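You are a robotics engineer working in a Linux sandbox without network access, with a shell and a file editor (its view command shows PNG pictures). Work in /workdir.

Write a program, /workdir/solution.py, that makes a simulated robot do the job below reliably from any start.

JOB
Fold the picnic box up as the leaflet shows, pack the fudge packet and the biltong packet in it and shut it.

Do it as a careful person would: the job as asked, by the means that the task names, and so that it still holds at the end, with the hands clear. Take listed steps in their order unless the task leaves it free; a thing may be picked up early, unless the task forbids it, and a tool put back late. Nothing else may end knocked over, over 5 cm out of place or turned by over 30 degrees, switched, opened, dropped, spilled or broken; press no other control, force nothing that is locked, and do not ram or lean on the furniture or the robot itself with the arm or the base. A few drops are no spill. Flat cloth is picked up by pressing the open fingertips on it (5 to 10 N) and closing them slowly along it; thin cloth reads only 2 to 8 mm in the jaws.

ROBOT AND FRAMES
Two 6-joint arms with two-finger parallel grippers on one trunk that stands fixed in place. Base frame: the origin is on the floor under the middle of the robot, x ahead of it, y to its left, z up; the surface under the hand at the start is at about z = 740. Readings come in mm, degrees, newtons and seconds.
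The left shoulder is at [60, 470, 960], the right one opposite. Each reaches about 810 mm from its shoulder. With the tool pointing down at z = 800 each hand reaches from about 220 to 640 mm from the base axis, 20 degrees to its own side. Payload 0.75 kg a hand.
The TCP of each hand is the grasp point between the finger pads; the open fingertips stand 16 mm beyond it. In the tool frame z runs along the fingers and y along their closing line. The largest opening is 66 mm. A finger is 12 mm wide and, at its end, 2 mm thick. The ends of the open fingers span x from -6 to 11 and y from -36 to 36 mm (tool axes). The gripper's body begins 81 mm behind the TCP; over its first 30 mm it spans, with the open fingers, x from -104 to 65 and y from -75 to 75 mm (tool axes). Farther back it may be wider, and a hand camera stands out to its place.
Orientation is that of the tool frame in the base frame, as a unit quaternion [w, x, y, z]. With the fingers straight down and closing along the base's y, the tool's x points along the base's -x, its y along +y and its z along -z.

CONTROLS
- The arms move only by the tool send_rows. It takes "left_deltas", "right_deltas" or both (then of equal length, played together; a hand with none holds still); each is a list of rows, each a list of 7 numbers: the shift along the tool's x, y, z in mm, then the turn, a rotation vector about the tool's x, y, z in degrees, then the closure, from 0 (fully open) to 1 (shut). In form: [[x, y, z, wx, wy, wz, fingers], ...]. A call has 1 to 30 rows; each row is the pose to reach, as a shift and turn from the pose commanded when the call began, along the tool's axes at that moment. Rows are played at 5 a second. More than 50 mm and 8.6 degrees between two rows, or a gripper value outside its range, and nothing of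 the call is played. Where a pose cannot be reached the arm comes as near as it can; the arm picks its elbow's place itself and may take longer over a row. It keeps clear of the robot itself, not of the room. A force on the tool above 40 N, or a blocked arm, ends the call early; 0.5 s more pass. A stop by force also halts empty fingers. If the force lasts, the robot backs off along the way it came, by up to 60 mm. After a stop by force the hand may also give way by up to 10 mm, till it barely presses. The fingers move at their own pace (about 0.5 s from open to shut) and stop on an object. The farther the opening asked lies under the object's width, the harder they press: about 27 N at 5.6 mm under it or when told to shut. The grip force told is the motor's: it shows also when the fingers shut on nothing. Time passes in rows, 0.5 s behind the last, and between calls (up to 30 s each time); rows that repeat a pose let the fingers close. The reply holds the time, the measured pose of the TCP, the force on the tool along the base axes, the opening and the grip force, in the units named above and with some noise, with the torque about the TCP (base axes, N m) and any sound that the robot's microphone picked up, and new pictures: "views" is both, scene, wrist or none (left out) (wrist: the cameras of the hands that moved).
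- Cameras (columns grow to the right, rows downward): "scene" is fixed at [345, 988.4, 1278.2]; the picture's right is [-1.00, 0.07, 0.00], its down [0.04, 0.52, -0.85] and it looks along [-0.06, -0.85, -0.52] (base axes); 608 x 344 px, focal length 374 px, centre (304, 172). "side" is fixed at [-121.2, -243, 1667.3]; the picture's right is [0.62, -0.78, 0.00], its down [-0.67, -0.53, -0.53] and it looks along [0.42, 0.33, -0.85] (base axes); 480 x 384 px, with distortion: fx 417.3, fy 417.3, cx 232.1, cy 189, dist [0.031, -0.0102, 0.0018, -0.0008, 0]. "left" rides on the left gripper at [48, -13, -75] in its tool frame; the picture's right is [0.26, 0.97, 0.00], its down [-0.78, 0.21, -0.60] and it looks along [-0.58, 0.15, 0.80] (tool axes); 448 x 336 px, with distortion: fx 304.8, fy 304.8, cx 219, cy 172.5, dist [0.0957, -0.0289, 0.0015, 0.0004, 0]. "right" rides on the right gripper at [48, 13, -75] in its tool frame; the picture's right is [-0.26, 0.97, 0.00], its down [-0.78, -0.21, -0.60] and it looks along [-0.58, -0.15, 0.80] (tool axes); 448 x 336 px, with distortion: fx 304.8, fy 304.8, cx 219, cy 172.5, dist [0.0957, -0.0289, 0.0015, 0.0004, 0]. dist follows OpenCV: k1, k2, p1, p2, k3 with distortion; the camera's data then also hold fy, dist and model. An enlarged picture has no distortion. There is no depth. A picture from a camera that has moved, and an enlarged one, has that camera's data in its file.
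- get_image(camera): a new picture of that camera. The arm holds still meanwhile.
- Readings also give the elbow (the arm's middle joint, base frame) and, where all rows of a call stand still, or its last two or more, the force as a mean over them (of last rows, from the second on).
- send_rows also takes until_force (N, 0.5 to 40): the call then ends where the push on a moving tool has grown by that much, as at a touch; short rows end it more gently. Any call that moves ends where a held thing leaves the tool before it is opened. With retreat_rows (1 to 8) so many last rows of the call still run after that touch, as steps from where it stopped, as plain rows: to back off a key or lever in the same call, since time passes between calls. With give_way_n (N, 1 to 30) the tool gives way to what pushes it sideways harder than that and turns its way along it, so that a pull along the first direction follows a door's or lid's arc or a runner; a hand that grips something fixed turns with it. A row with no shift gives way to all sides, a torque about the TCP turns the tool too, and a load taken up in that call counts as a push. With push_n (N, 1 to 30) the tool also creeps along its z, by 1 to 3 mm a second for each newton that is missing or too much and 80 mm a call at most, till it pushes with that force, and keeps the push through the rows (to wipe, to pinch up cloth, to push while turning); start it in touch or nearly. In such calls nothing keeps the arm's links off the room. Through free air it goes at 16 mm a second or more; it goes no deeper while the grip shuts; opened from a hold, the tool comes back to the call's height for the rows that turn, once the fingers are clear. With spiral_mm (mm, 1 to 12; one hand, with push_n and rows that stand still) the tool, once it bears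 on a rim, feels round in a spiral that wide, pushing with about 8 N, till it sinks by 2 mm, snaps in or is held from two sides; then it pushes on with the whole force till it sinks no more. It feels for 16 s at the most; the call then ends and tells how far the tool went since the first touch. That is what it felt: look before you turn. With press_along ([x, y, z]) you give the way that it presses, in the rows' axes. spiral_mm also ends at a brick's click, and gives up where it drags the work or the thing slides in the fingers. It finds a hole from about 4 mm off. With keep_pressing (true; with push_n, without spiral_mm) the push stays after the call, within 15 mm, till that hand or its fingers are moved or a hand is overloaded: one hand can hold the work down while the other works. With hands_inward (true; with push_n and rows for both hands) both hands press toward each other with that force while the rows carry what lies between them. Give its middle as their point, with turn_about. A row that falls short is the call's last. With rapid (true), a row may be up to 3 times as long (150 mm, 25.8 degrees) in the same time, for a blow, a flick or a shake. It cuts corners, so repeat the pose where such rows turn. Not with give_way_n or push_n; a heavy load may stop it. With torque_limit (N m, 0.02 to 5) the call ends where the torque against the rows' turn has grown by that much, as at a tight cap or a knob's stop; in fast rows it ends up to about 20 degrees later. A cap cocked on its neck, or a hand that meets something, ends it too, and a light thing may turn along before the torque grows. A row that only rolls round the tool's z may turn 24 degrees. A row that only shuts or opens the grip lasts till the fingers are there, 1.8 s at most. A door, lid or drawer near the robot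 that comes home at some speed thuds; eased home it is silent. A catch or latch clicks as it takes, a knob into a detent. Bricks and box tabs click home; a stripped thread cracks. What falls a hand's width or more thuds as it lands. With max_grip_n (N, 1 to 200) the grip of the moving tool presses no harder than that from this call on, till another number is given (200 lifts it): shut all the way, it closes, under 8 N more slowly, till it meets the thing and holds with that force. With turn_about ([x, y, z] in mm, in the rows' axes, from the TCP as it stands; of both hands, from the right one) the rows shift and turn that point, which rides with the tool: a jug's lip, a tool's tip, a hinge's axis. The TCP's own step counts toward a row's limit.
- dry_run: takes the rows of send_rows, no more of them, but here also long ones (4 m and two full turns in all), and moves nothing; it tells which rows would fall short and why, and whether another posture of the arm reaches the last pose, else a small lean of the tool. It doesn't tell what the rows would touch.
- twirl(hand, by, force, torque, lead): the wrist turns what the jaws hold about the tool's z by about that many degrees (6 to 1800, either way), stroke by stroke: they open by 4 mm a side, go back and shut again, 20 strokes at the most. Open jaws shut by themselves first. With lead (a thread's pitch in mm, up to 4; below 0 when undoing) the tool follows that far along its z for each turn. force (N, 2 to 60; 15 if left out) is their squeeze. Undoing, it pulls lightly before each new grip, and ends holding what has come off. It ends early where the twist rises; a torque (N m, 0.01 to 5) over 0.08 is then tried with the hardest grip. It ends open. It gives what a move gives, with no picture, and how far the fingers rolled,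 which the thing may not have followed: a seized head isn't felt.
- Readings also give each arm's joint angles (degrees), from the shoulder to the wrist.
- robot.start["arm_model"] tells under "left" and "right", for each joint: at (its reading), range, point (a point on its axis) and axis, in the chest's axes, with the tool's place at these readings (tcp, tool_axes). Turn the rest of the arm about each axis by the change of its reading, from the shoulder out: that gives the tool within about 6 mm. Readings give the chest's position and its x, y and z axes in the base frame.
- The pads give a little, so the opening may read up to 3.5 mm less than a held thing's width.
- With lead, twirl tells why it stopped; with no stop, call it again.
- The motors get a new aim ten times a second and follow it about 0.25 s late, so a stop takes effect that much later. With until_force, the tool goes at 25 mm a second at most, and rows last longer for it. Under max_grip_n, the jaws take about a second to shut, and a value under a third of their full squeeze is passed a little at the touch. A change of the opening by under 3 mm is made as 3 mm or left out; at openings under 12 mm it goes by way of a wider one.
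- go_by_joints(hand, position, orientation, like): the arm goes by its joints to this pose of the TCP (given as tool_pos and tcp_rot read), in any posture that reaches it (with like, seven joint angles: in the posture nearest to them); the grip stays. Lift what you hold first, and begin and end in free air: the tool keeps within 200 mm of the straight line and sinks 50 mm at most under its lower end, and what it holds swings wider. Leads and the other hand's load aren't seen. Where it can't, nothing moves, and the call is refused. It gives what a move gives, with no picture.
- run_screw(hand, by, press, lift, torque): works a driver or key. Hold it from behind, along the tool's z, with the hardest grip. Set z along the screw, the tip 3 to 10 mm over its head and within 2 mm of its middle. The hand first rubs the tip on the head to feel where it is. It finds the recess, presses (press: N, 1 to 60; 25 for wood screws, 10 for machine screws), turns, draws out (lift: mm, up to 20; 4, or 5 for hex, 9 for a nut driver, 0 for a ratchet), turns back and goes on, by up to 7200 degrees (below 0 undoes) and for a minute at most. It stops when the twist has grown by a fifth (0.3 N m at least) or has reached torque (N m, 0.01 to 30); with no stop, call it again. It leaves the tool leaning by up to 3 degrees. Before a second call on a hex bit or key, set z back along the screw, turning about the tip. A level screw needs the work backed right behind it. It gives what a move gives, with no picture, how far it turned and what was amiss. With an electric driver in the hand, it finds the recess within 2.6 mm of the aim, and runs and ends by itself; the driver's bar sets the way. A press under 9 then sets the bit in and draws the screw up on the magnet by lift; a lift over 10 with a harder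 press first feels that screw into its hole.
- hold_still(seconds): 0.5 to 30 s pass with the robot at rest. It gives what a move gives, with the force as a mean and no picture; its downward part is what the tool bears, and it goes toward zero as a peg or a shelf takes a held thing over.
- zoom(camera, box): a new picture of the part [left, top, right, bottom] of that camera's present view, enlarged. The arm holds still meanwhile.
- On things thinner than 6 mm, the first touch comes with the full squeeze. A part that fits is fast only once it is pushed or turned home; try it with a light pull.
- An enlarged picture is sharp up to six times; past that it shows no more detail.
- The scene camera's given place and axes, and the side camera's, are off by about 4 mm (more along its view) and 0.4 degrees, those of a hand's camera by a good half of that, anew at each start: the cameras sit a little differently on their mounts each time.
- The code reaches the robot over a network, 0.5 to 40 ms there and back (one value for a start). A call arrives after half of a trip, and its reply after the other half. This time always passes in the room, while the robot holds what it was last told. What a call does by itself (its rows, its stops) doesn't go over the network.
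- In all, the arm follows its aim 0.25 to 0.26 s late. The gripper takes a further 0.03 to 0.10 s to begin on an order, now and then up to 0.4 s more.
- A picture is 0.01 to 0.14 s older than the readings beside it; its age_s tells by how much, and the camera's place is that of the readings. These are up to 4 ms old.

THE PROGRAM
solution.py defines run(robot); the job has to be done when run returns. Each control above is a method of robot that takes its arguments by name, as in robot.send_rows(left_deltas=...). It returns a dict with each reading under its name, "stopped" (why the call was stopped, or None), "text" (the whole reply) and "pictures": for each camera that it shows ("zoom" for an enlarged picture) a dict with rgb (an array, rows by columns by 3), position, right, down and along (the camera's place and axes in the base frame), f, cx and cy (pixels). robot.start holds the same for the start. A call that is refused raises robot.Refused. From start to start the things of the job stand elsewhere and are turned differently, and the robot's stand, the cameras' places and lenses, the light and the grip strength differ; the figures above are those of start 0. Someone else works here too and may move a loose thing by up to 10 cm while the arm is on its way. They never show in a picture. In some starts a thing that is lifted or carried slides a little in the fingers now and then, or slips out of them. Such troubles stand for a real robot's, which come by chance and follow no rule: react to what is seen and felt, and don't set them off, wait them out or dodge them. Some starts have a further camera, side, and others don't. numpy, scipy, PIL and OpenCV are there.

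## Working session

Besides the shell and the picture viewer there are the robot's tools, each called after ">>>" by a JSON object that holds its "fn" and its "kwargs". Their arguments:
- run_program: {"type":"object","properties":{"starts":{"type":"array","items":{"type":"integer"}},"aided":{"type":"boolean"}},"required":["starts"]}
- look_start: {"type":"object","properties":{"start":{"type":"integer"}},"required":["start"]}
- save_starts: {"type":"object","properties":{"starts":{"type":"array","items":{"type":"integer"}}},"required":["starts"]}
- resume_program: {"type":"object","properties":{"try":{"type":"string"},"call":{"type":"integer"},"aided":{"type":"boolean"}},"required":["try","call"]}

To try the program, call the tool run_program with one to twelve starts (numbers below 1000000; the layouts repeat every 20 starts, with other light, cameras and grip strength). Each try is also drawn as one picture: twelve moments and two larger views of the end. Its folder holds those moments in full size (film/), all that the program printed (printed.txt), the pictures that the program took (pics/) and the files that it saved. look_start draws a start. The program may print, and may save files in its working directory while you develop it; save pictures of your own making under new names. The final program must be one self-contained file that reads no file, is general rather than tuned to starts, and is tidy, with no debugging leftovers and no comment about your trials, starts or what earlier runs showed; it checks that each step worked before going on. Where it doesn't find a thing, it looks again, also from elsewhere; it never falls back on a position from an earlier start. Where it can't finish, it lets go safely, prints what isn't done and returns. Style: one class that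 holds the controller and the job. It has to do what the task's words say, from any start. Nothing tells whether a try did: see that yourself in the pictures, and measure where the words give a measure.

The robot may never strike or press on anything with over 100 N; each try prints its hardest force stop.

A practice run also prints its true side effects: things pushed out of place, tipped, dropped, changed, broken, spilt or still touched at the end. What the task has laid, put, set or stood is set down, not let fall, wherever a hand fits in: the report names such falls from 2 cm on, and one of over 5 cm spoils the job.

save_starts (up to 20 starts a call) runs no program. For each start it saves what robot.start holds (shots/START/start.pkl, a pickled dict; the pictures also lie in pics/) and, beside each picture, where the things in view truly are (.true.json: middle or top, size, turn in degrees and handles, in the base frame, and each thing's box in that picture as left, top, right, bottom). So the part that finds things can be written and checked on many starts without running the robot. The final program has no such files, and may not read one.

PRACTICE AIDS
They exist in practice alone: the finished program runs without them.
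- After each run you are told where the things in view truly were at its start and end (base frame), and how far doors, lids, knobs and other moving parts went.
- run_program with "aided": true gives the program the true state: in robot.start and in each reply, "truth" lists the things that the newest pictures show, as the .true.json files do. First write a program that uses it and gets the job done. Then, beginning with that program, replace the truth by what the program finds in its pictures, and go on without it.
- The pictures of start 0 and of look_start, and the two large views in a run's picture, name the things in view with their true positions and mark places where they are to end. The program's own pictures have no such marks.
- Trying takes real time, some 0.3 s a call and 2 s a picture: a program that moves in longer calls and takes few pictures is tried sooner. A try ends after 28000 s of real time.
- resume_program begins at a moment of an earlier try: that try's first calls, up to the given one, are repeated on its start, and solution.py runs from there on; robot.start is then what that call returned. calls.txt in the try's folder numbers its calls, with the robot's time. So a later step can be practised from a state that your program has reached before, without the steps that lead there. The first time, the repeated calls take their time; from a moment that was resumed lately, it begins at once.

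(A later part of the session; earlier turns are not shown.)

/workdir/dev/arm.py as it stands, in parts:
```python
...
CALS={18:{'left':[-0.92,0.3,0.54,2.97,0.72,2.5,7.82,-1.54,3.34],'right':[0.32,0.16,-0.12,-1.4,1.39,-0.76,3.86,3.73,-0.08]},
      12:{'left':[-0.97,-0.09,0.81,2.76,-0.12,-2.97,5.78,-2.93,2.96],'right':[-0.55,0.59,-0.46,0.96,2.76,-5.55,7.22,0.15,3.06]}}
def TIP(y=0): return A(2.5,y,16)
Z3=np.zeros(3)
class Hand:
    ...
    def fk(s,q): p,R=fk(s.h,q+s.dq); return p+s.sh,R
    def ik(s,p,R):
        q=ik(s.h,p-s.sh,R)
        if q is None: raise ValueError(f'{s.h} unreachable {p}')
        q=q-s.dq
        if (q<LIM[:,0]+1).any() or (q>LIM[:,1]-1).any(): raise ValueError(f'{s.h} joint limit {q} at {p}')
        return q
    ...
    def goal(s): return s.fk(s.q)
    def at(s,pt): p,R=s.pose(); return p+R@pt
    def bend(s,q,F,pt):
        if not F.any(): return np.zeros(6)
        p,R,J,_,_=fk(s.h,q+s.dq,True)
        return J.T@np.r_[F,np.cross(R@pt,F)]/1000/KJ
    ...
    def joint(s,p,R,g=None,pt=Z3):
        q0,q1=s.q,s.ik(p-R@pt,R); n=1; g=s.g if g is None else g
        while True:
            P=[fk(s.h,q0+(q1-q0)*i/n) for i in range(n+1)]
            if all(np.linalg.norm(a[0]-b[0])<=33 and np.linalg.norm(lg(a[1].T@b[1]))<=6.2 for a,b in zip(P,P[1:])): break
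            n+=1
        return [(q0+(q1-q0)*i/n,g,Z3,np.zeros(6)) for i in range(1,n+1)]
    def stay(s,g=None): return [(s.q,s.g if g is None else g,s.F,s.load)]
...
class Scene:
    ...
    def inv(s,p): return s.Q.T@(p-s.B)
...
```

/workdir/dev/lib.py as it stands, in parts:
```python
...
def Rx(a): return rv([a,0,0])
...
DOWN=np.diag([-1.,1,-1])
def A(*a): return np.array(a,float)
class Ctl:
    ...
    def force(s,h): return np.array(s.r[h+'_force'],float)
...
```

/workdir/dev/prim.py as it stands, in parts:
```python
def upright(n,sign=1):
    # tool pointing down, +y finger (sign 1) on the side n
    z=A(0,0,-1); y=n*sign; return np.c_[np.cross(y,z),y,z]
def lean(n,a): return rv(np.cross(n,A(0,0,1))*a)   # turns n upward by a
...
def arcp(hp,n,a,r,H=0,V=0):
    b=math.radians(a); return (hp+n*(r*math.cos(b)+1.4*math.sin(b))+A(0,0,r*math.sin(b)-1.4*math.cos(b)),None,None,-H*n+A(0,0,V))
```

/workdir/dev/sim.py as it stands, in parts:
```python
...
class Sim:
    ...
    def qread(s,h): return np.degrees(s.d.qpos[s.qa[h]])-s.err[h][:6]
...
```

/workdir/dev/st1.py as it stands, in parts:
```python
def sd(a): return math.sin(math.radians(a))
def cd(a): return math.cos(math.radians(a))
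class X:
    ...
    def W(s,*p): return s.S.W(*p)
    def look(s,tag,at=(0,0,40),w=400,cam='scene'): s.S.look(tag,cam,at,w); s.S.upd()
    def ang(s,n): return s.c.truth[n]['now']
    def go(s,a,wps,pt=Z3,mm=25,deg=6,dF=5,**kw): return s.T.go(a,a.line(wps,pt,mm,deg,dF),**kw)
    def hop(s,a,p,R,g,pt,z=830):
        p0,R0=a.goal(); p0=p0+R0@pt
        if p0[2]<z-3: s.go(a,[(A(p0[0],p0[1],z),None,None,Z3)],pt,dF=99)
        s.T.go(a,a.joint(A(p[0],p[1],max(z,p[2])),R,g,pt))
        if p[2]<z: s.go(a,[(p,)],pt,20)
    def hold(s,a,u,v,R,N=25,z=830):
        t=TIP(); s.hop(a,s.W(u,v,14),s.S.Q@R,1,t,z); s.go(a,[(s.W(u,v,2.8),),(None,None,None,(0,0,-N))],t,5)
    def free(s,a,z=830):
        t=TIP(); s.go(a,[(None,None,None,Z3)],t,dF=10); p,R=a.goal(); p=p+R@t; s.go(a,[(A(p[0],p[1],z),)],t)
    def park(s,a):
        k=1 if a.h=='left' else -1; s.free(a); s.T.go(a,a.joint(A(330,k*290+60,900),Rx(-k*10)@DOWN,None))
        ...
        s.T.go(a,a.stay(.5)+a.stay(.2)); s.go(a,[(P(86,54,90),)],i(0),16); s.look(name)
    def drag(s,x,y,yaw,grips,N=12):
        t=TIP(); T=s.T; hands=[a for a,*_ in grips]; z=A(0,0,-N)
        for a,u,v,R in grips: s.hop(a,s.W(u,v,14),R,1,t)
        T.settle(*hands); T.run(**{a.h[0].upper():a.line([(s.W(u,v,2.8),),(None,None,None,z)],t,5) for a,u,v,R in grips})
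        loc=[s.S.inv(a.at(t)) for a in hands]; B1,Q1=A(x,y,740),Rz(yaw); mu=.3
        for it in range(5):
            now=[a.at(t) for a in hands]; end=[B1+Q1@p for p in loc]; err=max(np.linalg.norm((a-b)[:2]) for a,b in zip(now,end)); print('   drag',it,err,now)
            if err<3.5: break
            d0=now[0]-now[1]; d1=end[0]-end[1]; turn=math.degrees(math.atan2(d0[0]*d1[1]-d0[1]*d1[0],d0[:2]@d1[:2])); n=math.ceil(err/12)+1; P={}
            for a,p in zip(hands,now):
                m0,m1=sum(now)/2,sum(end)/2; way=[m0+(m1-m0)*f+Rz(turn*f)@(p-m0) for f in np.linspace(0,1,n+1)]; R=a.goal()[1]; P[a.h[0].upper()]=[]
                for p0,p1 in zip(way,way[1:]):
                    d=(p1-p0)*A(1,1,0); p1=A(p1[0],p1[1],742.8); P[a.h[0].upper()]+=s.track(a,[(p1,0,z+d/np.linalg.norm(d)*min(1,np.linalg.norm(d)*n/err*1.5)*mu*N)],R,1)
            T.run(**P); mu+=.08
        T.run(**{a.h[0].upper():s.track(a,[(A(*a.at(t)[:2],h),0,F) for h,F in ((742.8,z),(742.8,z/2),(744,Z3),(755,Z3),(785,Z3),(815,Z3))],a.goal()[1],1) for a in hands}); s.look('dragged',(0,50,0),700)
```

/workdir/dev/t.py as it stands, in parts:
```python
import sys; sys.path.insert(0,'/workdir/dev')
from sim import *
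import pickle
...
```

```bash
cd /workdir; python3 - <<'E'
s=open('dev/st1.py').read()
drag=s[s.index("    def drag"):]
head=s[:s.index("    def park")]
body='''    def aside(s,a):
        k=1 if a.h=='left' else -1; s.free(a); R=a.goal()[1]; s.T.go(a,a.joint(A(350,s.S.B[1]+k*210,850),Rx(-k*20)@DOWN,None,TIP()))
    def track(s,a,pts,R,side):
        # pts: (point, gap, force[, R]) for the finger on that side of the hand
        out=[]
        for p,g,F,*r in pts:
            R=r[0] if r else R; t=TIP(side*g/2); q=a.ik(p-R@t,R); F=A(*F); out.append((q,1-g/66,F,a.bend(q,F,t)))
        return out
    def raise_(s,a,name,P,n,Ln,sign,rest,G=50,roll=5,H=6,first=24,need=4,pre=np.eye(3),end=60):
        # P(angle,radius): point on the panel's underside. leaves the finger engaged with the panel at about 60 degrees
        o=TIP(sign*G/2); R=pre@lean(n,-roll)@upright(n,sign); Z=A(0,0,1); out=P(0,Ln+7)
        s.hop(a,out+Z*9,R,1-G/66,o)
        for k in range(6):
            r=rest(); e=P(r,Ln); h=min(e[2]-740,8); z=e[2]-740-h
            s.go(a,[(out+Z*(z+3),),(out+Z*z,None,None,(0,0,-3 if z<.5 else 0))],o,4)
            s.go(a,[(e-Z*h,),(None,None,None,-H*n-Z)],o,3,dF=2)
            top=first if r<need else end
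            s.go(a,[(P(b,Ln)-Z*h,None,None,-H*n) for b in np.linspace(r+2,top,int((top-r)/5)+1)],o)
            off=(a.at(o)-a.goal()[0]-a.goal()[1]@o)@n; gf=s.c.r[a.h+'_grasp_force']; print(f'   {name} try {k} from {r} to {top}: off {off:.1f} gf {gf}')
            if top==end: return o,R
            s.go(a,[(None,None,None,Z3),(out+Z*Ln*sd(top),)],o,8,dF=3); s.look('lift',s.S.inv(P(0,0)),260)
        raise RuntimeError('no lift')
    def side(s,k):
        name='right side' if k>0 else 'left side'; L,R=s.L,s.R; Q=s.S.Q
        s.hold(R,-62*k,0,Rx(35)@DOWN); hp=s.W(86.5*k,30,1.4); n=Q@A(k,0,0); P=lambda b,r:arcp(hp,n,b,r)[0]
        o,Rh=s.raise_(L,name,P,n,53.2,-k,lambda:s.ang(name),G=58,roll=4)
        s.T.go(L,s.track(L,[(p[0],g,p[3]) for g,x in ((50,(72,45,5)),(42,(85,42,4)),(34,(100,40,4)),(26,(115,40,4,-2)),(22,(124,40,4,-3)),(22,(133,40,4,-4))) for p in [arcp(hp,n,*x)]],Rh,-k)); s.look('over',(60*k,0,40),300)
        s.T.go(L,s.track(L,[(hp+n*u+A(0,0,z),g,Z3) for u,z,g in ((-15,36,30),(0,40,40),(15,40,50),(30,40,58),(35,60,58),(35,85,58))],Rh,-k)); s.aside(L); s.free(R); s.look(name)
    def ear(s,a,ku,kv,tilt=20):
        name=f"{'right' if ku>0 else 'left'} {'back' if kv>0 else 'front'} ear"; Q=s.S.Q; b=s.ang('right side' if ku>0 else 'left side'); sign=-ku*kv
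        R=Q@Rx(-kv*tilt)@upright(A(ku,0,0),sign); P=lambda u,v,z:s.W(u*ku,v*kv,z); i=lambda g:TIP(-sign*g/2)
        wall=86.5+30*cd(b)/sd(b)
        s.hop(a,P(wall+26,126,60),R,1,i(0))
        s.go(a,[(P(wall+12,126,26),),(P(88,128,26),),(P(64,116,26),)],i(0),10); s.look('half',(70*ku,90*kv,30),260)
        s.T.go(a,s.track(a,[(P(u,v,26),g,Z3) for u,v,g in ((58,110,22),(53,100,44),(50,90,66),(48,78,66),(48,66,66),(50,54,66))],R,-sign)); s.look('round',(70*ku,90*kv,30),260)
        s.T.go(a,[(a.ik(P(86,54,26)-R@i(0),R),g,Z3,np.zeros(6)) for g in (.2,.4,.6,.8,1,1,1)]); s.look('flat',(70*ku,90*kv,30),260); print('   gap',s.c.r[a.h+'_finger_gap'],s.c.r[a.h+'_grasp_force'])
        s.T.go(a,a.stay(.5)+a.stay(.2)); s.go(a,[(P(86,54,90),)],i(0),16); s.look(name)
    def ears(s):
        L,R=s.L,s.R
        s.hold(R,0,-20,Rx(32)@DOWN,20); s.ear(L,1,1); s.ear(L,-1,1); s.aside(L); s.aside(R)
        s.hold(L,0,20,Rx(-32)@DOWN,20); s.ear(R,1,-1); s.ear(R,-1,-1); s.aside(R); s.free(L)
    def precrease(s):
        L,R=s.L,s.R; Q=s.S.Q; n=Q@A(0,-1,0); Z=A(0,0,1); h1=s.W(0,-144.5,1.4)
        s.hold(L,0,-102,Rx(-45)@DOWN)
        P=lambda b,r:arcp(h1+6.8*(n*cd(b/2)+Z*sd(b/2)),n,b,r)[0]
        o,Rh=s.raise_(R,'inner',P,n,51.2,-1,lambda:s.ang('wall top')+s.ang('inner wall'),G=50,roll=5,need=5,end=45)
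        U=upright(n,-1); pts=[]
        for b,r,g,roll in ((52,46,50,10),(60,44,50,15),(68,43,46,20),(76,42,42,25),(84,41,38,30),(92,40,34,35),(100,40,30,40),(112,40,26,40),(124,40,22,40),(136,40,22,40),(148,40,22,40),(160,40,22,40)):
            pts.append((P(b,r),g,3.5*(-n*sd(b)+Z*cd(b)),lean(n,-roll)@U))
        s.T.go(R,s.track(R,pts,None,-1)); s.look('pre',(0,-120,30),300)
        s.go(R,[(P(130,42),None,None,Z3),(P(95,45),),(P(70,60),),(P(70,60)+Z*30,)],TIP(-11),15,dF=9); s.free(L); s.look('pre2',(0,-120,30),300)
    def front(s):
        L,R=s.L,s.R; Q=s.S.Q; n=Q@A(0,-1,0); Z=A(0,0,1); h0=s.W(0,-91.5,1.4); U=upright(n,-1); o=TIP(-33)
        s.hold(L,0,10,Rx(-35)@DOWN)
        P=lambda b,r:arcp(h0,n,b,r)[0]
        s.hop(R,P(0,85)+Z*70,lean(n,-45)@U,0,o); s.go(R,[(P(0,85)+Z*20,),(P(0,70)+Z*5,),(P(0,64)+Z*1.5,None,None,(0,0,-3))],o,8); s.look('ready',(0,-120,30),300)
        s.go(R,[(P(0,55)+Z*1.5,None,None,-4*n-Z)]+[(P(b,r),None,None,-4*n) for b,r in ((8,52),(16,50),(25,47),(35,45))],o,4); s.look('35',(0,-120,30),300)
        s.go(R,[(P(b,44),None,None,-3.5*n) for b in (45,55,65,75,86)],o,6); s.look('86',(0,-90,30),300)
        D=lambda v,z:h0-n*v+Z*z; pts=[]
        for zo,vi,zi in ((42,46,82),(38,45,73),(35,43,65),(32,39,56),(30,35,48),(28,31,41),(28,27,36),(28,22,32),(28,17,29.5),(28,12,28)):
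            vo=-3.5; pts.append((D(vo,zo),math.hypot(vi-vo,zi-zo),-4*n-Z*(zi<66)*3,lean(n,-math.degrees(math.atan2(zi-zo,vi-vo)))@U))
        for k in (0,5):
            s.T.go(R,s.track(R,pts[k:k+5],None,-1)); s.look('down',(0,-90,30),300); s.tips(R)
        s.go(R,[(D(3.4,20),U,None,-4*n)],TIP(),4); r=s.T.go(R,R.stay(1)*4); print(r['text']); s.look('pinch',(0,-90,30),300); s.tips(R)
        s.T.go(R,R.stay(.6)*2); s.go(R,[(None,None,None,Z3),(D(3.4,90),)],TIP()); s.look('front',(0,-90,30),300)
    def tips(s,a): s.S.tips(a)
'''
open('dev/st1.py','w').write(head+body+drag)
E
cat > dev/e16.py <<'E'
def main(c,robot):
    x=X(c,CALS[12]); L,R=x.L,x.R
    x.drag(370,100,3,[(L,0,120,Rx(-15)@DOWN),(R,0,-125,Rx(25)@DOWN)]); x.aside(L)
    x.side(1); x.side(-1); x.ears()
    if globals().get('LOCAL'): robot.film.clear(); VIEW.update(az=165,el=35)
    x.precrease(); x.front()
E
dev/loc "12" dev/prim.py dev/st1.py dev/e16.py
```

```text
   drag 0 29.693544224035602 [array([357.4, 243.2, 743.1]), array([392.8,  -0.2, 743.3])]
   drag 1 1.0583773071415532 [array([362.4, 221. , 743.1]), array([377.8, -25.8, 743.2])]
[9] dragged t=12.1 {} [370.4, 101.0, 741.4] 3.6 0
   right side try 0 from 0.1 to 24: off -1.2 gf 2.3
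[23] lift t=31.8 {'right side': 8.0, 'left side': 1.1} [370.1, 101.1, 741.3] 3.6 0
   right side try 1 from 8.0 to 60: off -6.1 gf 1.4
[28] over t=39.8 {'right side': 134.0, 'left side': 1.2, 'right back ear': -3.3, 'right front ear': -3.1} [369.7, 101.1, 741.3] 3.6 0
[35] right side t=49.4 {'right side': 67.1} [369.7, 101.1, 741.4] 3.6 0
10.2s real, 51s sim, peak 32 {}
near {}Traceback (most recent call last):
  File "<string>", line 9, in go
  File "<string>", line 33, in line
  File "<string>", line 17, in ik
ValueError: right joint limit [49.8 69.3 35.9 30.2 52.1 32.1] at [434.6  96.  767.1]
```

View /workdir/dev/m.png

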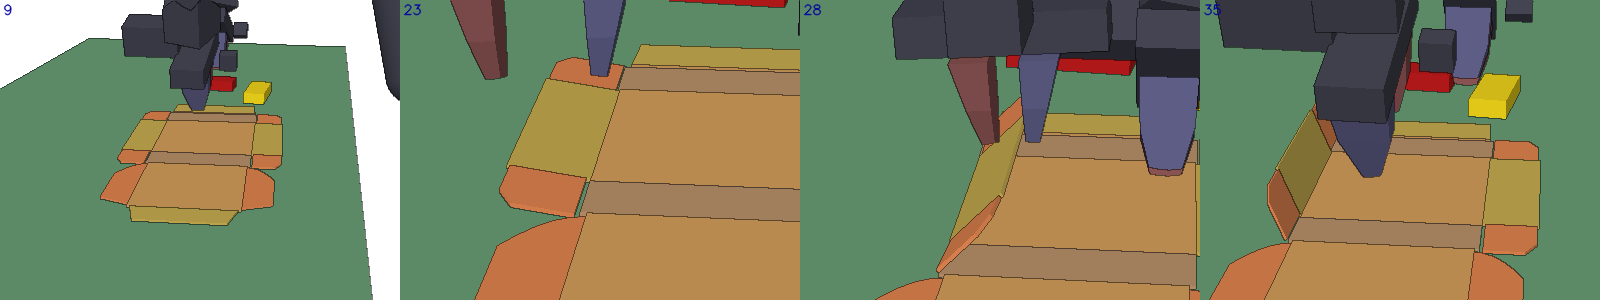

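```bash
cd /workdir; sed -i 's/s.hold(R,-62\*k,0,Rx(35)@DOWN)/s.hold(R,-60*k,0 if k>0 else -5,Rx(35 if k>0 else 42)@DOWN)/' dev/st1.py; dev/loc "12" dev/prim.py dev/st1.py dev/e16.py
```

```text
   drag 0 29.693544224035602 [array([357.4, 243.2, 743.1]), array([392.8,  -0.2, 743.3])]
   drag 1 1.0583773071415532 [array([362.4, 221. , 743.1]), array([377.8, -25.8, 743.2])]
[9] dragged t=12.1 {} [370.4, 101.0, 741.4] 3.6 0
   right side try 0 from 0.1 to 24: off -1.2 gf 2.3
[23] lift t=31.8 {'right side': 8.0, 'left side': 1.1} [370.1, 101.1, 741.3] 3.6 0
   right side try 1 from 8.0 to 60: off -6.0 gf 1.3
[28] over t=39.8 {'right side': 134.0, 'left side': 1.2, 'right back ear': -3.2, 'right front ear': -3.0} [369.7, 101.1, 741.3] 3.6 0
[35] right side t=49.4 {'right side': 67.1} [369.7, 101.1, 741.4] 3.6 0
   left side try 0 from 0.1 to 24: off -1.6 gf 2.8
[45] lift t=65.1 {'right side': 67.1, 'left side': 7.9} [370.2, 101.2, 741.3] 3.6 0
   left side try 1 from 7.9 to 60: off -9.8 gf 1.2
[50] over t=73.1 {'right side': 67.1, 'left side': 133.8, 'left back ear': -2.9, 'left front ear': -2.7} [370.8, 101.1, 741.3] 3.7 0
[57] left side t=82.3 {'right side': 67.1, 'left side': 66.8} [370.8, 101.1, 741.4] 3.7 0
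[64] half t=93.5 {'right side': 79.9, 'left side': 66.8, 'right back ear': 57.5} [370.8, 101.2, 741.3] 3.7 0
[66] round t=95.2 {'right side': 68.6, 'left side': 66.8, 'right back ear': 131.8} [370.8, 101.2, 741.3] 3.7 0
[68] flat t=97.1 {'right side': 89.8, 'left side': 66.8, 'right back ear': 175.1} [370.9, 101.1, 741.3] 3.6 0
   gap 5.2 24.9
[71] right back ear t=99.5 {'right side': 67.2, 'left side': 66.8, 'right back ear': 94.6} [371.0, 101.1, 741.3] 3.6 0
[75] half t=105.0 {'right side': 67.2, 'left side': 80.3, 'right back ear': 94.7, 'left back ear': 59.2} [371.0, 101.1, 741.3] 3.6 0
[77] round t=106.7 {'right side': 67.2, 'left side': 67.4, 'right back ear': 94.7, 'left back ear': 130.8} [371.0, 101.1, 741.3] 3.6 0
[79] flat t=108.6 {'right side': 67.2, 'left side': 89.7, 'right back ear': 94.7, 'left back ear': 175.1} [371.0, 101.1, 741.3] 3.6 0
   gap 5.2 25.0
[82] left back ear t=111.0 {'right side': 67.2, 'left side': 67.0, 'right back ear': 94.7, 'left back ear': 94.6} [371.0, 101.1, 741.3] 3.6 0
[95] half t=132.0 {'right side': 72.2, 'left side': 66.9, 'right back ear': 94.7, 'left back ear': 94.7, 'right front ear': 60.8} [370.9, 101.2, 741.3] 3.7 0
26.7s real, 132s sim, peak 32 {}
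near {'right rail|right front ear': (8, 48), 'left rail|shelf': (9, 47)}Traceback (most recent call last):
  File "<string>", line 53, in ear
  File "<string>", line 25, in track
  File "<string>", line 17, in ik
ValueError: right joint limit [ 48.   70.6  26.1  15.1  69.7 130.8] at [457.7  44.8 780.2]
```

View /workdir/dev/m.png

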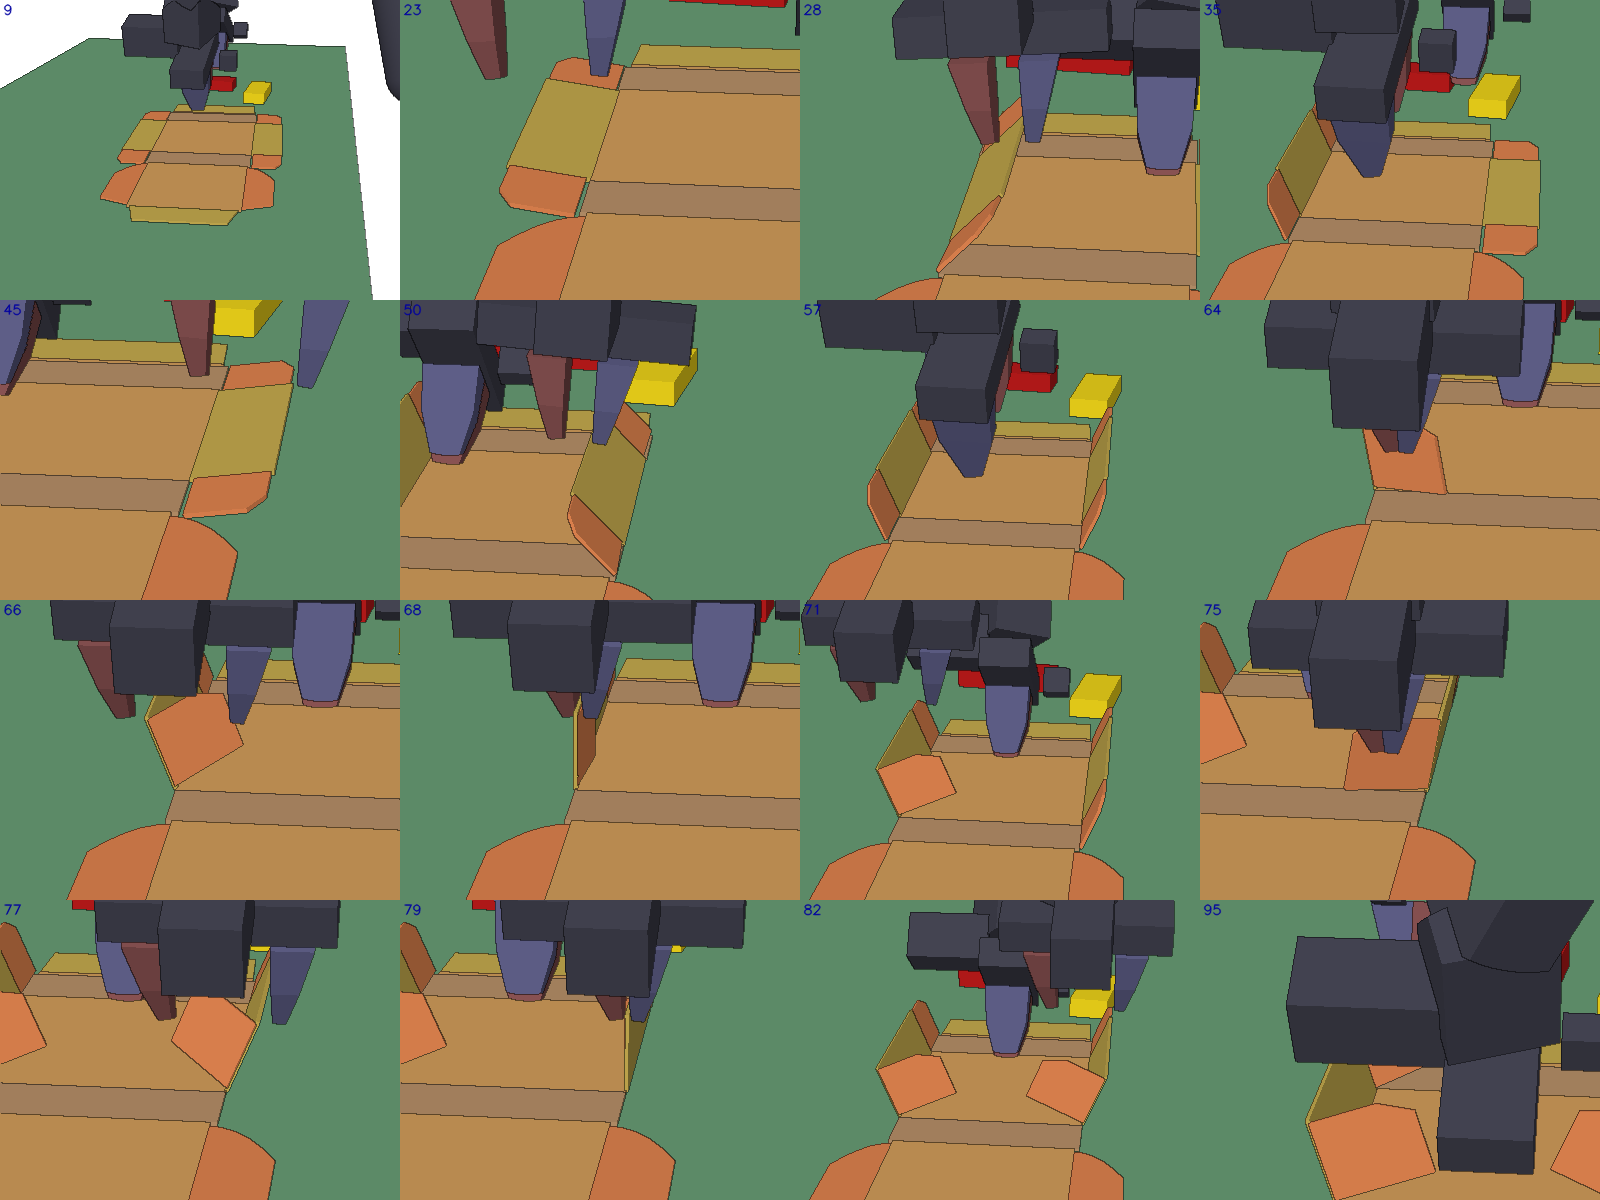

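```bash
cd /workdir; sed -i 's/s.ear(R,1,-1); s.ear(R,-1,-1)/s.ear(R,1,-1,32); s.ear(R,-1,-1,20)/' dev/st1.py; dev/loc "12" dev/prim.py dev/st1.py dev/e16.py 2>&1 | tail -n +23
```

```text
[71] right back ear t=99.5 {'right side': 67.2, 'left side': 66.8, 'right back ear': 94.6} [371.0, 101.1, 741.3] 3.6 0
[75] half t=105.0 {'right side': 67.2, 'left side': 80.3, 'right back ear': 94.7, 'left back ear': 59.2} [371.0, 101.1, 741.3] 3.6 0
[77] round t=106.7 {'right side': 67.2, 'left side': 67.4, 'right back ear': 94.7, 'left back ear': 130.8} [371.0, 101.1, 741.3] 3.6 0
[79] flat t=108.6 {'right side': 67.2, 'left side': 89.7, 'right back ear': 94.7, 'left back ear': 175.1} [371.0, 101.1, 741.3] 3.6 0
   gap 5.2 25.0
[82] left back ear t=111.0 {'right side': 67.2, 'left side': 67.0, 'right back ear': 94.7, 'left back ear': 94.6} [371.0, 101.1, 741.3] 3.6 0
[95] half t=132.0 {'right side': 71.2, 'left side': 66.9, 'right back ear': 94.7, 'left back ear': 94.7, 'right front ear': 55.8} [370.9, 101.2, 741.3] 3.7 0
[97] round t=133.7 {'right side': 69.2, 'left side': 67.0, 'right back ear': 94.7, 'left back ear': 94.7, 'right front ear': 132.2} [370.9, 101.4, 741.3] 3.7 0
[99] flat t=135.6 {'right side': 89.8, 'left side': 67.0, 'right back ear': 94.7, 'left back ear': 94.7, 'right front ear': 175.1} [371.0, 101.5, 741.3] 3.7 0
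   gap 5.1 24.6
[102] right front ear t=138.0 {'right side': 67.3, 'left side': 66.9, 'right back ear': 94.7, 'left back ear': 94.7, 'right front ear': 94.6} [371.0, 101.6, 741.3] 3.8 0
[106] half t=143.5 {'right side': 67.4, 'left side': 80.3, 'right back ear': 94.7, 'left back ear': 94.7, 'right front ear': 94.7, 'left front ear': 59.7} [371.0, 101.8, 741.3] 3.8 0
[108] round t=145.2 {'right side': 67.3, 'left side': 67.6, 'right back ear': 94.7, 'left back ear': 94.7, 'right front ear': 94.7, 'left front ear': 130.0} [370.9, 101.9, 741.3] 3.8 0
[110] flat t=147.1 {'right side': 67.3, 'left side': 89.7, 'right back ear': 94.7, 'left back ear': 94.7, 'right front ear': 94.7, 'left front ear': 175.1} [371.0, 101.9, 741.3] 3.9 0
   gap 5.2 25.0
[113] left front ear t=149.5 {'right side': 67.4, 'left side': 67.0, 'right back ear': 94.7, 'left back ear': 94.7, 'right front ear': 94.7, 'left front ear': 94.7} [370.9, 102.0, 741.3] 3.9 0
   inner try 0 from 0.2 to 24: off -8.6 gf 1.5
[128] lift t=169.9 {'right side': 67.3, 'left side': 67.1, 'right back ear': 94.7, 'left back ear': 94.7, 'right front ear': 94.8, 'left front ear': 94.8, 'wall top': 1.5, 'inner wall': 2.0} [372.4, 109.3, 741.4] 4.3 0
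   inner try 1 from 3.5 to 24: off -10.5 gf 1.4
[133] lift t=176.5 {'right side': 67.3, 'left side': 67.1, 'right back ear': 94.7, 'left back ear': 94.7, 'right front ear': 94.7, 'left front ear': 94.8, 'wall top': 1.7, 'inner wall': 2.1} [372.0, 111.2, 741.3] 4.6 0
   inner try 2 from 3.8 to 24: off -10.9 gf 1.4
[138] lift t=183.1 {'right side': 67.3, 'left side': 67.1, 'right back ear': 94.7, 'left back ear': 94.7, 'right front ear': 94.7, 'left front ear': 94.8, 'wall top': 1.9, 'inner wall': 2.1} [371.8, 111.5, 741.3] 4.6 0
   inner try 3 from 4.0 to 24: off -11.1 gf 1.3
[143] lift t=189.7 {'right side': 67.3, 'left side': 67.1, 'right back ear': 94.7, 'left back ear': 94.7, 'right front ear': 94.7, 'left front ear': 94.8, 'wall top': 1.9, 'inner wall': 2.1} [371.6, 111.6, 741.3] 4.7 0
   inner try 4 from 4.0 to 24: off -11.2 gf 1.3
[148] lift t=196.3 {'right side': 67.3, 'left side': 67.1, 'right back ear': 94.7, 'left back ear': 94.7, 'right front ear': 94.7, 'left front ear': 94.8, 'wall top': 1.9, 'inner wall': 2.1} [371.3, 111.8, 741.3] 4.7 0
   inner try 5 from 4.0 to 24: off -11.4 gf 1.3
[153] lift t=202.9 {'right side': 67.3, 'left side': 67.1, 'right back ear': 94.7, 'left back ear': 94.7, 'right front ear': 94.7, 'left front ear': 94.8, 'wall top': 1.9, 'inner wall': 2.1} [371.1, 112.0, 741.3] 4.7 0
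40.8s real, 203s sim, peak 32 {}
near {'right rail|right front ear': (8, 48), 'left rail|shelf': (9, 47)}
```

View /workdir/dev/m.png

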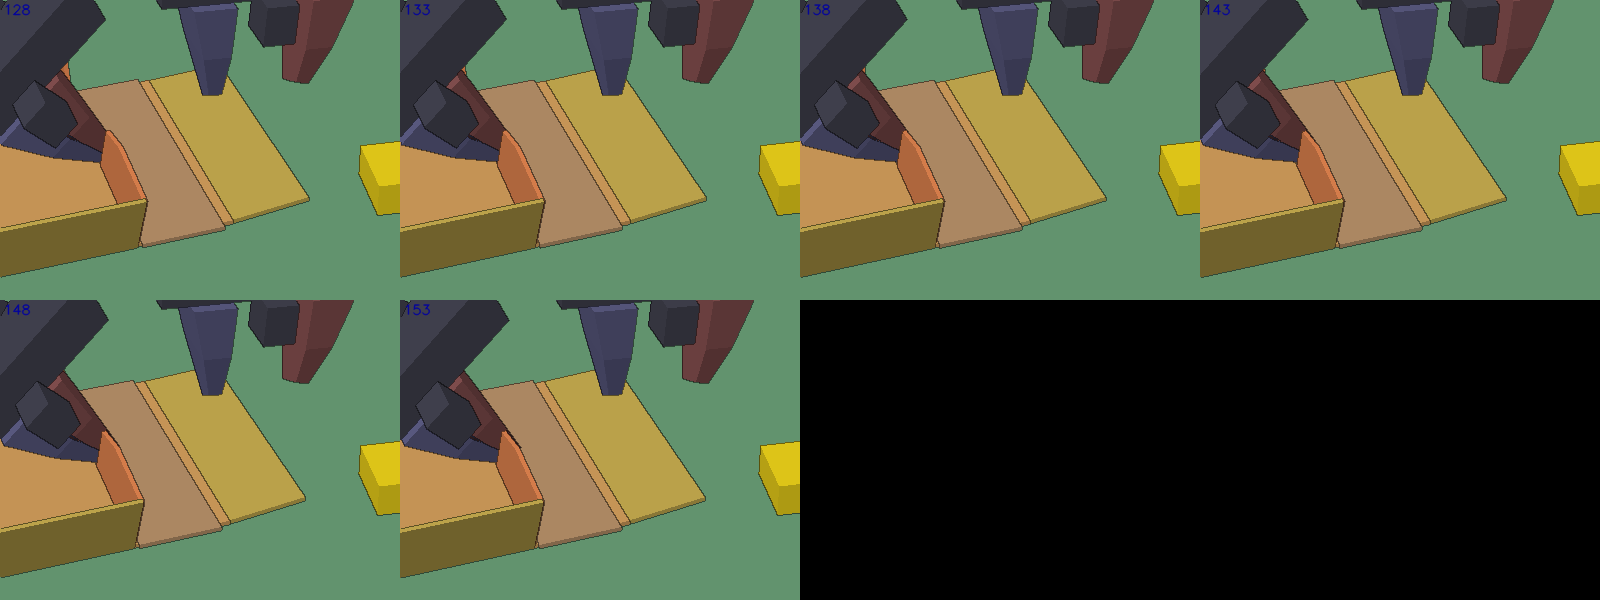

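```bash
cd /workdir; sed -i 's/G=50,roll=5,need=5,end=45/G=50,roll=5,first=36,need=5,end=45/' dev/st1.py; cat > dev/e18.py <<'E'
def main(c,robot):
    x=X(c,CALS[12]); L,R=x.L,x.R
    if globals().get('LOCAL'): VIEW.update(az=175,el=25)
    x.aside(R); x.precrease(); x.front()
E
cat > dev/states.py <<'E'
EARS={'right side':67,'left side':67,'right back ear':95,'left back ear':95,'right front ear':95,'left front ear':95}
E
sed -i 's#^from sim import \*#from sim import *\nexec(open("/workdir/dev/states.py").read())#' dev/loc
dev/loc "12,box=(370,100,3),ang=EARS" dev/prim.py dev/st1.py dev/e18.py 2>&1 | sed "s/'\(right\|left\) \(back\|front\) ear'/\1\2/g"
```

```text
   inner try 0 from 0.09999999999999998 to 36: off -12.3 gf 0.0
[13] lift t=20.3 {'right side': 67.0, 'left side': 67.0, rightback: 95.0, leftback: 95.0, rightfront: 95.1, leftfront: 95.0, 'wall top': 4.9, 'inner wall': 5.7} [371.7, 107.5, 741.4] 3.5 0
   inner try 1 from 10.600000000000001 to 45: off -13.2 gf 0.8
[18] pre t=29.1 {'right side': 67.0, 'left side': 67.0, rightback: 95.0, leftback: 95.0, rightfront: 95.0, leftfront: 95.0, 'wall top': 9.8, 'inner wall': 8.1} [371.4, 109.8, 741.3] 3.7 0
[22] pre2 t=33.6 {'right side': 67.0, 'left side': 67.0, rightback: 95.0, leftback: 95.0, rightfront: 95.0, leftfront: 95.0, 'wall top': 9.6, 'inner wall': 8.1} [371.3, 109.8, 741.4] 3.8 0
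[30] ready t=43.1 {'right side': 67.0, 'left side': 67.0, rightback: 95.0, leftback: 95.0, rightfront: 95.0, leftfront: 95.0} [371.4, 109.9, 741.3] 3.8 0
[32] 35 t=46.2 {'right side': 67.0, 'left side': 67.0, rightback: 95.0, leftback: 95.0, rightfront: 95.0, leftfront: 95.0, 'wall top': 9.6, 'inner wall': 8.1} [371.4, 110.0, 741.3] 3.9 0
[34] 86 t=48.7 {'right side': 67.0, 'left side': 67.0, rightback: 95.0, leftback: 95.0, rightfront: 95.0, leftfront: 95.0, 'wall top': 9.6, 'inner wall': 8.1} [371.4, 110.1, 741.3] 3.9 0
[36] down t=50.2 {'right side': 67.0, 'left side': 67.0, rightback: 95.0, leftback: 95.0, rightfront: 95.0, leftfront: 95.0, 'wall top': 9.6, 'inner wall': 8.1} [371.5, 110.1, 741.3] 3.9 0
    right +y [-11.3 -47.4  49.3] -y [-10.7 -85.7  31. ] F [-11.9 -14.8   5. ] T [ 248.6 -219.4 -101. ] gap 42.5 gf 0 dq [-1.4 -0.1 -0.1 -0.3  0.6 -0.1]
[38] down t=51.7 {'right side': 67.0, 'left side': 67.0, rightback: 95.0, leftback: 95.0, rightfront: 95.0, leftfront: 95.0, 'wall top': 9.6, 'inner wall': 8.1} [371.5, 110.1, 741.3] 3.9 0
    right +y [-11.3 -67.7  28.6] -y [-11.  -83.2  28.4] F [-21.9 -31.7   3.5] T [ 651.7 -437.4   -1. ] gap 15.5 gf 0 dq [-1.4 -0.  -0.1 -0.5  1.1 -0.1]

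[41] pinch t=54.1 {'right side': 67.0, 'left side': 67.0, rightback: 95.0, leftback: 95.0, rightfront: 95.0, leftfront: 95.0, 'wall top': 9.6, 'inner wall': 8.1} [371.5, 110.2, 741.3] 3.9 0
    right +y [-10.4 -74.6  25.4] -y [-10.4 -74.6  25.4] F [-2.1 -3.4  5.4] T [ 58.4 -25.1   2. ] gap 0.0 gf 0.0 dq [-1.4  0.3  0.1 -0.5  1.  -0.1]
[44] front t=56.3 {'right side': 67.0, 'left side': 67.0, rightback: 95.0, leftback: 95.0, rightfront: 95.0, leftfront: 95.0, 'wall top': 9.6, 'inner wall': 8.1} [371.5, 110.2, 741.3] 4.0 0
11.1s real, 56s sim, peak 33 {}
near {'left finger-1|right finger1': (5, 17), 'left rail|right rail': (6, 37)}
```

View /workdir/dev/m.png

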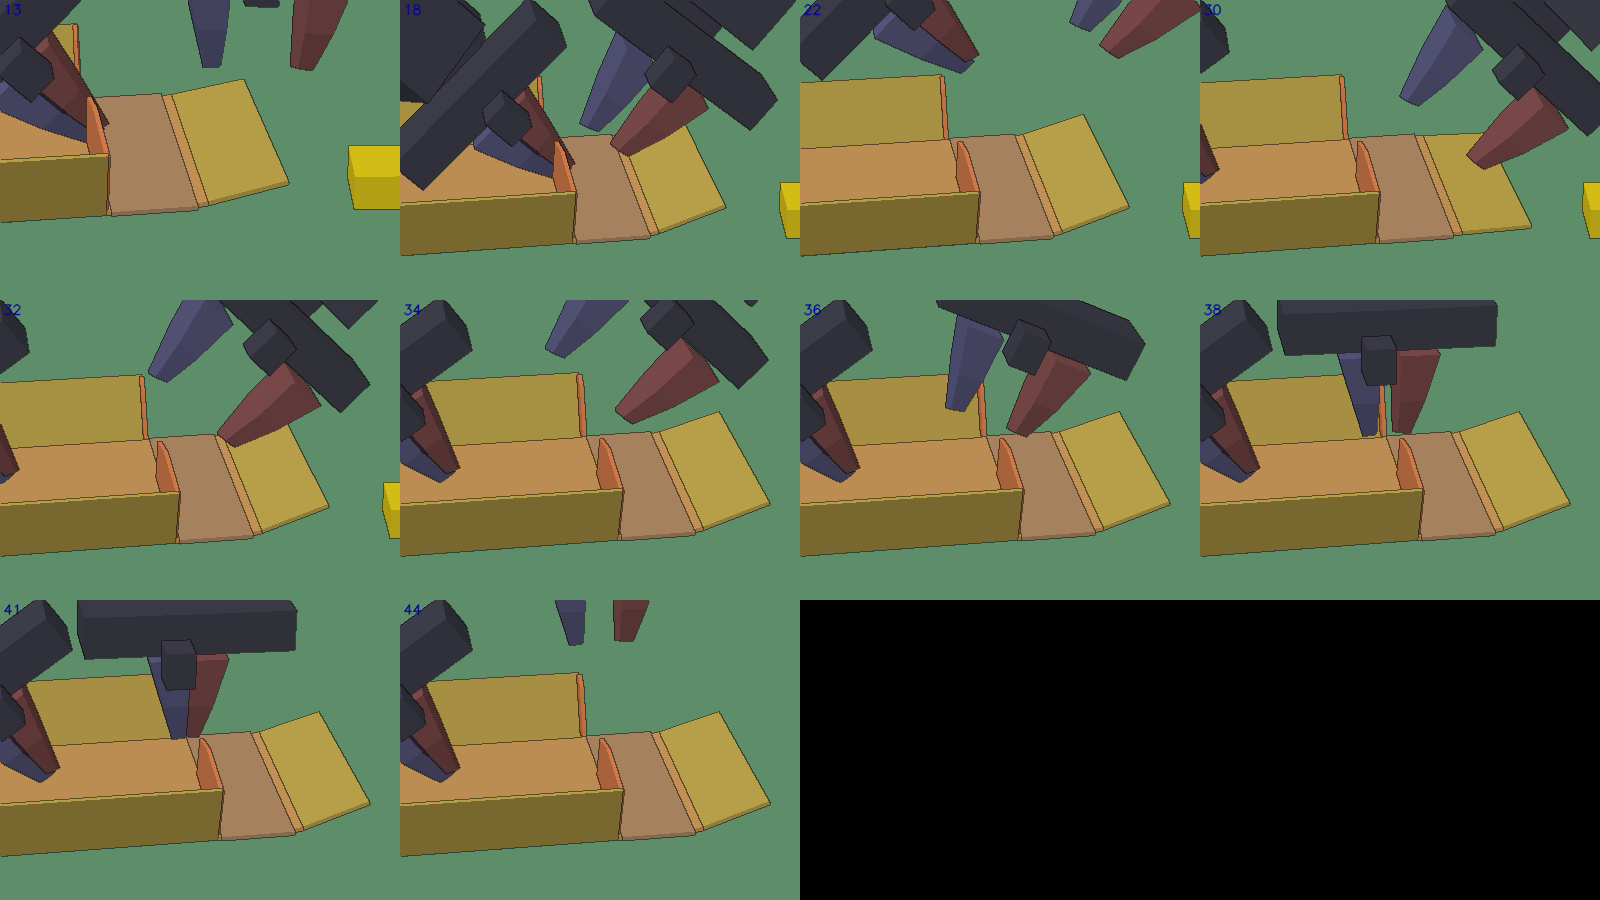

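```bash
cd /workdir; cat > dev/e19.py <<'E'
def main(c,robot):
    x=X(c,CALS[12]); L,R=x.L,x.R; VIEW.update(az=180,el=5)
    def w():
        a=robot.ang(); d=robot.d; g=d.qpos[robot.fa['right']].sum()*1000; p,Rr=fk('right',robot.qread('right')); t=x.S.inv(p+Rr@TIP(-g/2)); p,Rr=fk('left',robot.qread('left')); tl=x.S.inv(p+Rr@TIP())
        if t[2]<70 and tl[2]<6: print(robot.calls,t[1:],tl[1:],a['front wall'],a['wall top'],a['inner wall'],round(d.body('base').xpos[1]*1000,1),{k[0][:9]+'|'+k[1][:13]:round(v,1) for k,v in robot.now.items() if 'finger' in k[0]+k[1] and v>.1})
    robot.watch=w
    x.aside(R); x.precrease()
E
dev/loc "12,box=(370,100,3),ang=EARS" dev/prim.py dev/st1.py dev/e19.py 2>&1 | sed "s/np.float64//g" | cut -c1-190 | awk 'NR%2==0'
```

```text
8 [-210.7   46. ] [-100.     3.1] 0.3 0.4 -0.3 102.8 {'front wal|left finger1': (36.8), 'front wal|left finger-1': (2.9)}
8 [-210.5   13.6] [-100.     3.1] 0.4 0.4 -0.3 103.0 {'front wal|left finger1': (36.2), 'front wal|left finger-1': (2.9)}
9 [-209.4    4.8] [-100.     3.1] 0.5 0.5 -0.3 103.5 {'front wal|left finger1': (36.7), 'front wal|left finger-1': (3.2)}
10 [-210.3    0.2] [-100.1    3.1] 0.5 0.5 -0.3 103.9 {'right fin|table': (3.8), 'front wal|left finger1': (22.5), 'front wal|left finger-1': (4.2)}
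10 [-210.3    0.2] [-100.2    3.1] 0.4 0.5 -0.3 104.1 {'right fin|table': (5.2), 'front wal|left finger1': (35.8), 'front wal|left finger-1': (3.3)}
10 [-198.3    1.5] [-100.2    3.1] 0.4 0.5 -0.2 104.3 {'front wal|left finger1': (13.6), 'inner wal|right finger-': (1.9)}
10 [-197.8    1.7] [-100.1    3.1] 0.3 0.7 -0.0 104.6 {'front wal|left finger1': (34.3), 'front wal|left finger-1': (2.9), 'inner wal|right finger-': (4.5)}
11 [-196.5    7.7] [-99.7   3.1] 0.1 3.4 3.8 105.5 {'front wal|left finger1': (34.7), 'front wal|left finger-1': (3.4), 'inner wal|right finger-': (4.5)}
11 [-194.    17.6] [-99.5   3.1] 0.4 8.4 8.9 106.1 {'front wal|left finger1': (17.2), 'inner wal|right finger-': (6.7)}
11 [-189.5   27.3] [-99.3   3.1] 0.5 13.4 14.9 106.6 {'front wal|left finger1': (35.0), 'inner wal|right finger-': (3.0)}
11 [-183.4   36.2] [-99.3   3.1] 0.1 19.1 20.4 106.9 {'front wal|left finger1': (30.8), 'front wal|left finger-1': (2.4), 'inner wal|right finger-': (2.4)}
12 [-181.2   37.2] [-99.3   3.1] 0.5 5.0 5.7 107.2 {'front wal|left finger1': (32.5), 'front wal|left finger-1': (3.6)}
12 [-197.5   32.9] [-99.5   3.1] 0.2 4.9 5.7 107.3 {'front wal|left finger1': (31.8), 'front wal|left finger-1': (3.6)}
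12 [-208.4   31.4] [-99.6   3.1] 0.1 4.9 5.7 107.4 {'front wal|left finger1': (32.9), 'front wal|left finger-1': (4.6)}
14 [-216.7   29.1] [-107.1    3.1] 0.4 4.9 5.7 107.5 {'front wal|left finger1': (16.1)}
14 [-217.    21.4] [-107.2    3.1] 0.1 5.0 5.7 107.6 {'front wal|left finger1': (36.0), 'front wal|left finger-1': (3.4)}
14 [-217.    14.2] [-107.3    3.1] 0.3 5.0 5.8 107.7 {'front wal|left finger1': (33.2), 'front wal|left finger-1': (2.9)}
14 [-217.     7.1] [-107.3    3.1] 0.1 5.0 5.7 107.9 {'front wal|left finger1': (33.3), 'front wal|left finger-1': (4.4)}
15 [-215.5    2.9] [-107.4    3.1] 0.4 5.0 5.7 108.1 {'front wal|left finger1': (34.0), 'front wal|left finger-1': (3.1)}
15 [-209.1    3.4] [-107.5    3.1] 0.4 4.9 5.7 108.2 {'front wal|left finger1': (17.2)}
15 [-201.3    4.4] [-107.5    3.1] 0.4 5.0 5.7 108.3 {'front wal|left finger1': (30.9), 'front wal|left finger-1': (3.5)}
15 [-200.     4.5] [-107.5    3.1] 0.4 4.8 6.0 108.5 {'front wal|left finger1': (31.7), 'front wal|left finger-1': (3.9), 'inner wal|right finger-': (3.2)}
16 [-197.8   11.4] [-107.3    3.1] 0.3 8.5 9.9 109.1 {'front wal|left finger1': (31.5), 'front wal|left finger-1': (3.3), 'inner wal|right finger-': (2.8)}
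16 [-193.5   21.6] [-107.3    3.1] 0.3 14.3 15.6 109.3 {'front wal|left finger1': (31.1), 'front wal|left finger-1': (3.1), 'inner wal|right finger-': (2.1)}
16 [-187.1   30.8] [-107.3    3.2] 0.0 20.9 21.2 109.4 {'front wal|left finger1': (28.9), 'front wal|left finger-1': (5.9), 'inner wal|right finger-': (2.3)}
   inner try 1 from 10.600000000000001 to 45: off -13.2 gf 0.8
17 [-176.6   46.3] [-107.4    3.1] 0.4 10.7 8.6 109.4 {'front wal|left finger1': (31.6), 'front wal|left finger-1': (3.5)}
17 [-162.3   49.5] [-107.5    3.1] 0.1 9.7 8.0 109.5 {'front wal|left finger1': (31.2), 'front wal|left finger-1': (3.2)}
17 [-150.6   48.4] [-107.5    3.1] 0.2 9.7 8.0 109.6 {'front wal|left finger1': (30.3), 'front wal|left finger-1': (2.8)}
17 [-137.7   46.1] [-107.6    3.1] 0.3 9.7 7.9 109.7 {'front wal|left finger1': (18.8)}
17 [-124.2   36.7] [-107.6    3.1] 0.4 9.7 7.9 109.8 {'front wal|left finger1': (30.1), 'front wal|left finger-1': (3.4)}
17 [-116.2   21.7] [-107.7    3.2] 0.0 9.8 8.1 109.8 {'front wal|left finger1': (29.2), 'front wal|left finger-1': (5.8)}
19 [-121.8   26.9] [-110.1    3.2] 0.0 9.8 8.1 109.8 {'front wal|left finger1': (28.9), 'front wal|left finger-1': (6.0)}
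19 [-140.4   46. ] [-110.1    3.2] 0.0 9.8 8.1 109.8 {'front wal|left finger1': (28.7), 'front wal|left finger-1': (6.1)}
19 [-165.6   56.2] [-110.1    3.2] 0.0 9.8 8.1 109.8 {'front wal|left finger1': (25.8), 'front wal|left finger-1': (3.1)}
[22] pre2 t=33.6 {'right side': 67.0, 'left side': 67.0, 'right back ear': 95.0, 'left back ear': 95.0, 'right front ear': 95.0, 'left front ear': 95.0, 'wall top': 9.6, 'inner wall': 8.1} [
near {'left finger-1|right finger1': (5, 17)}
```

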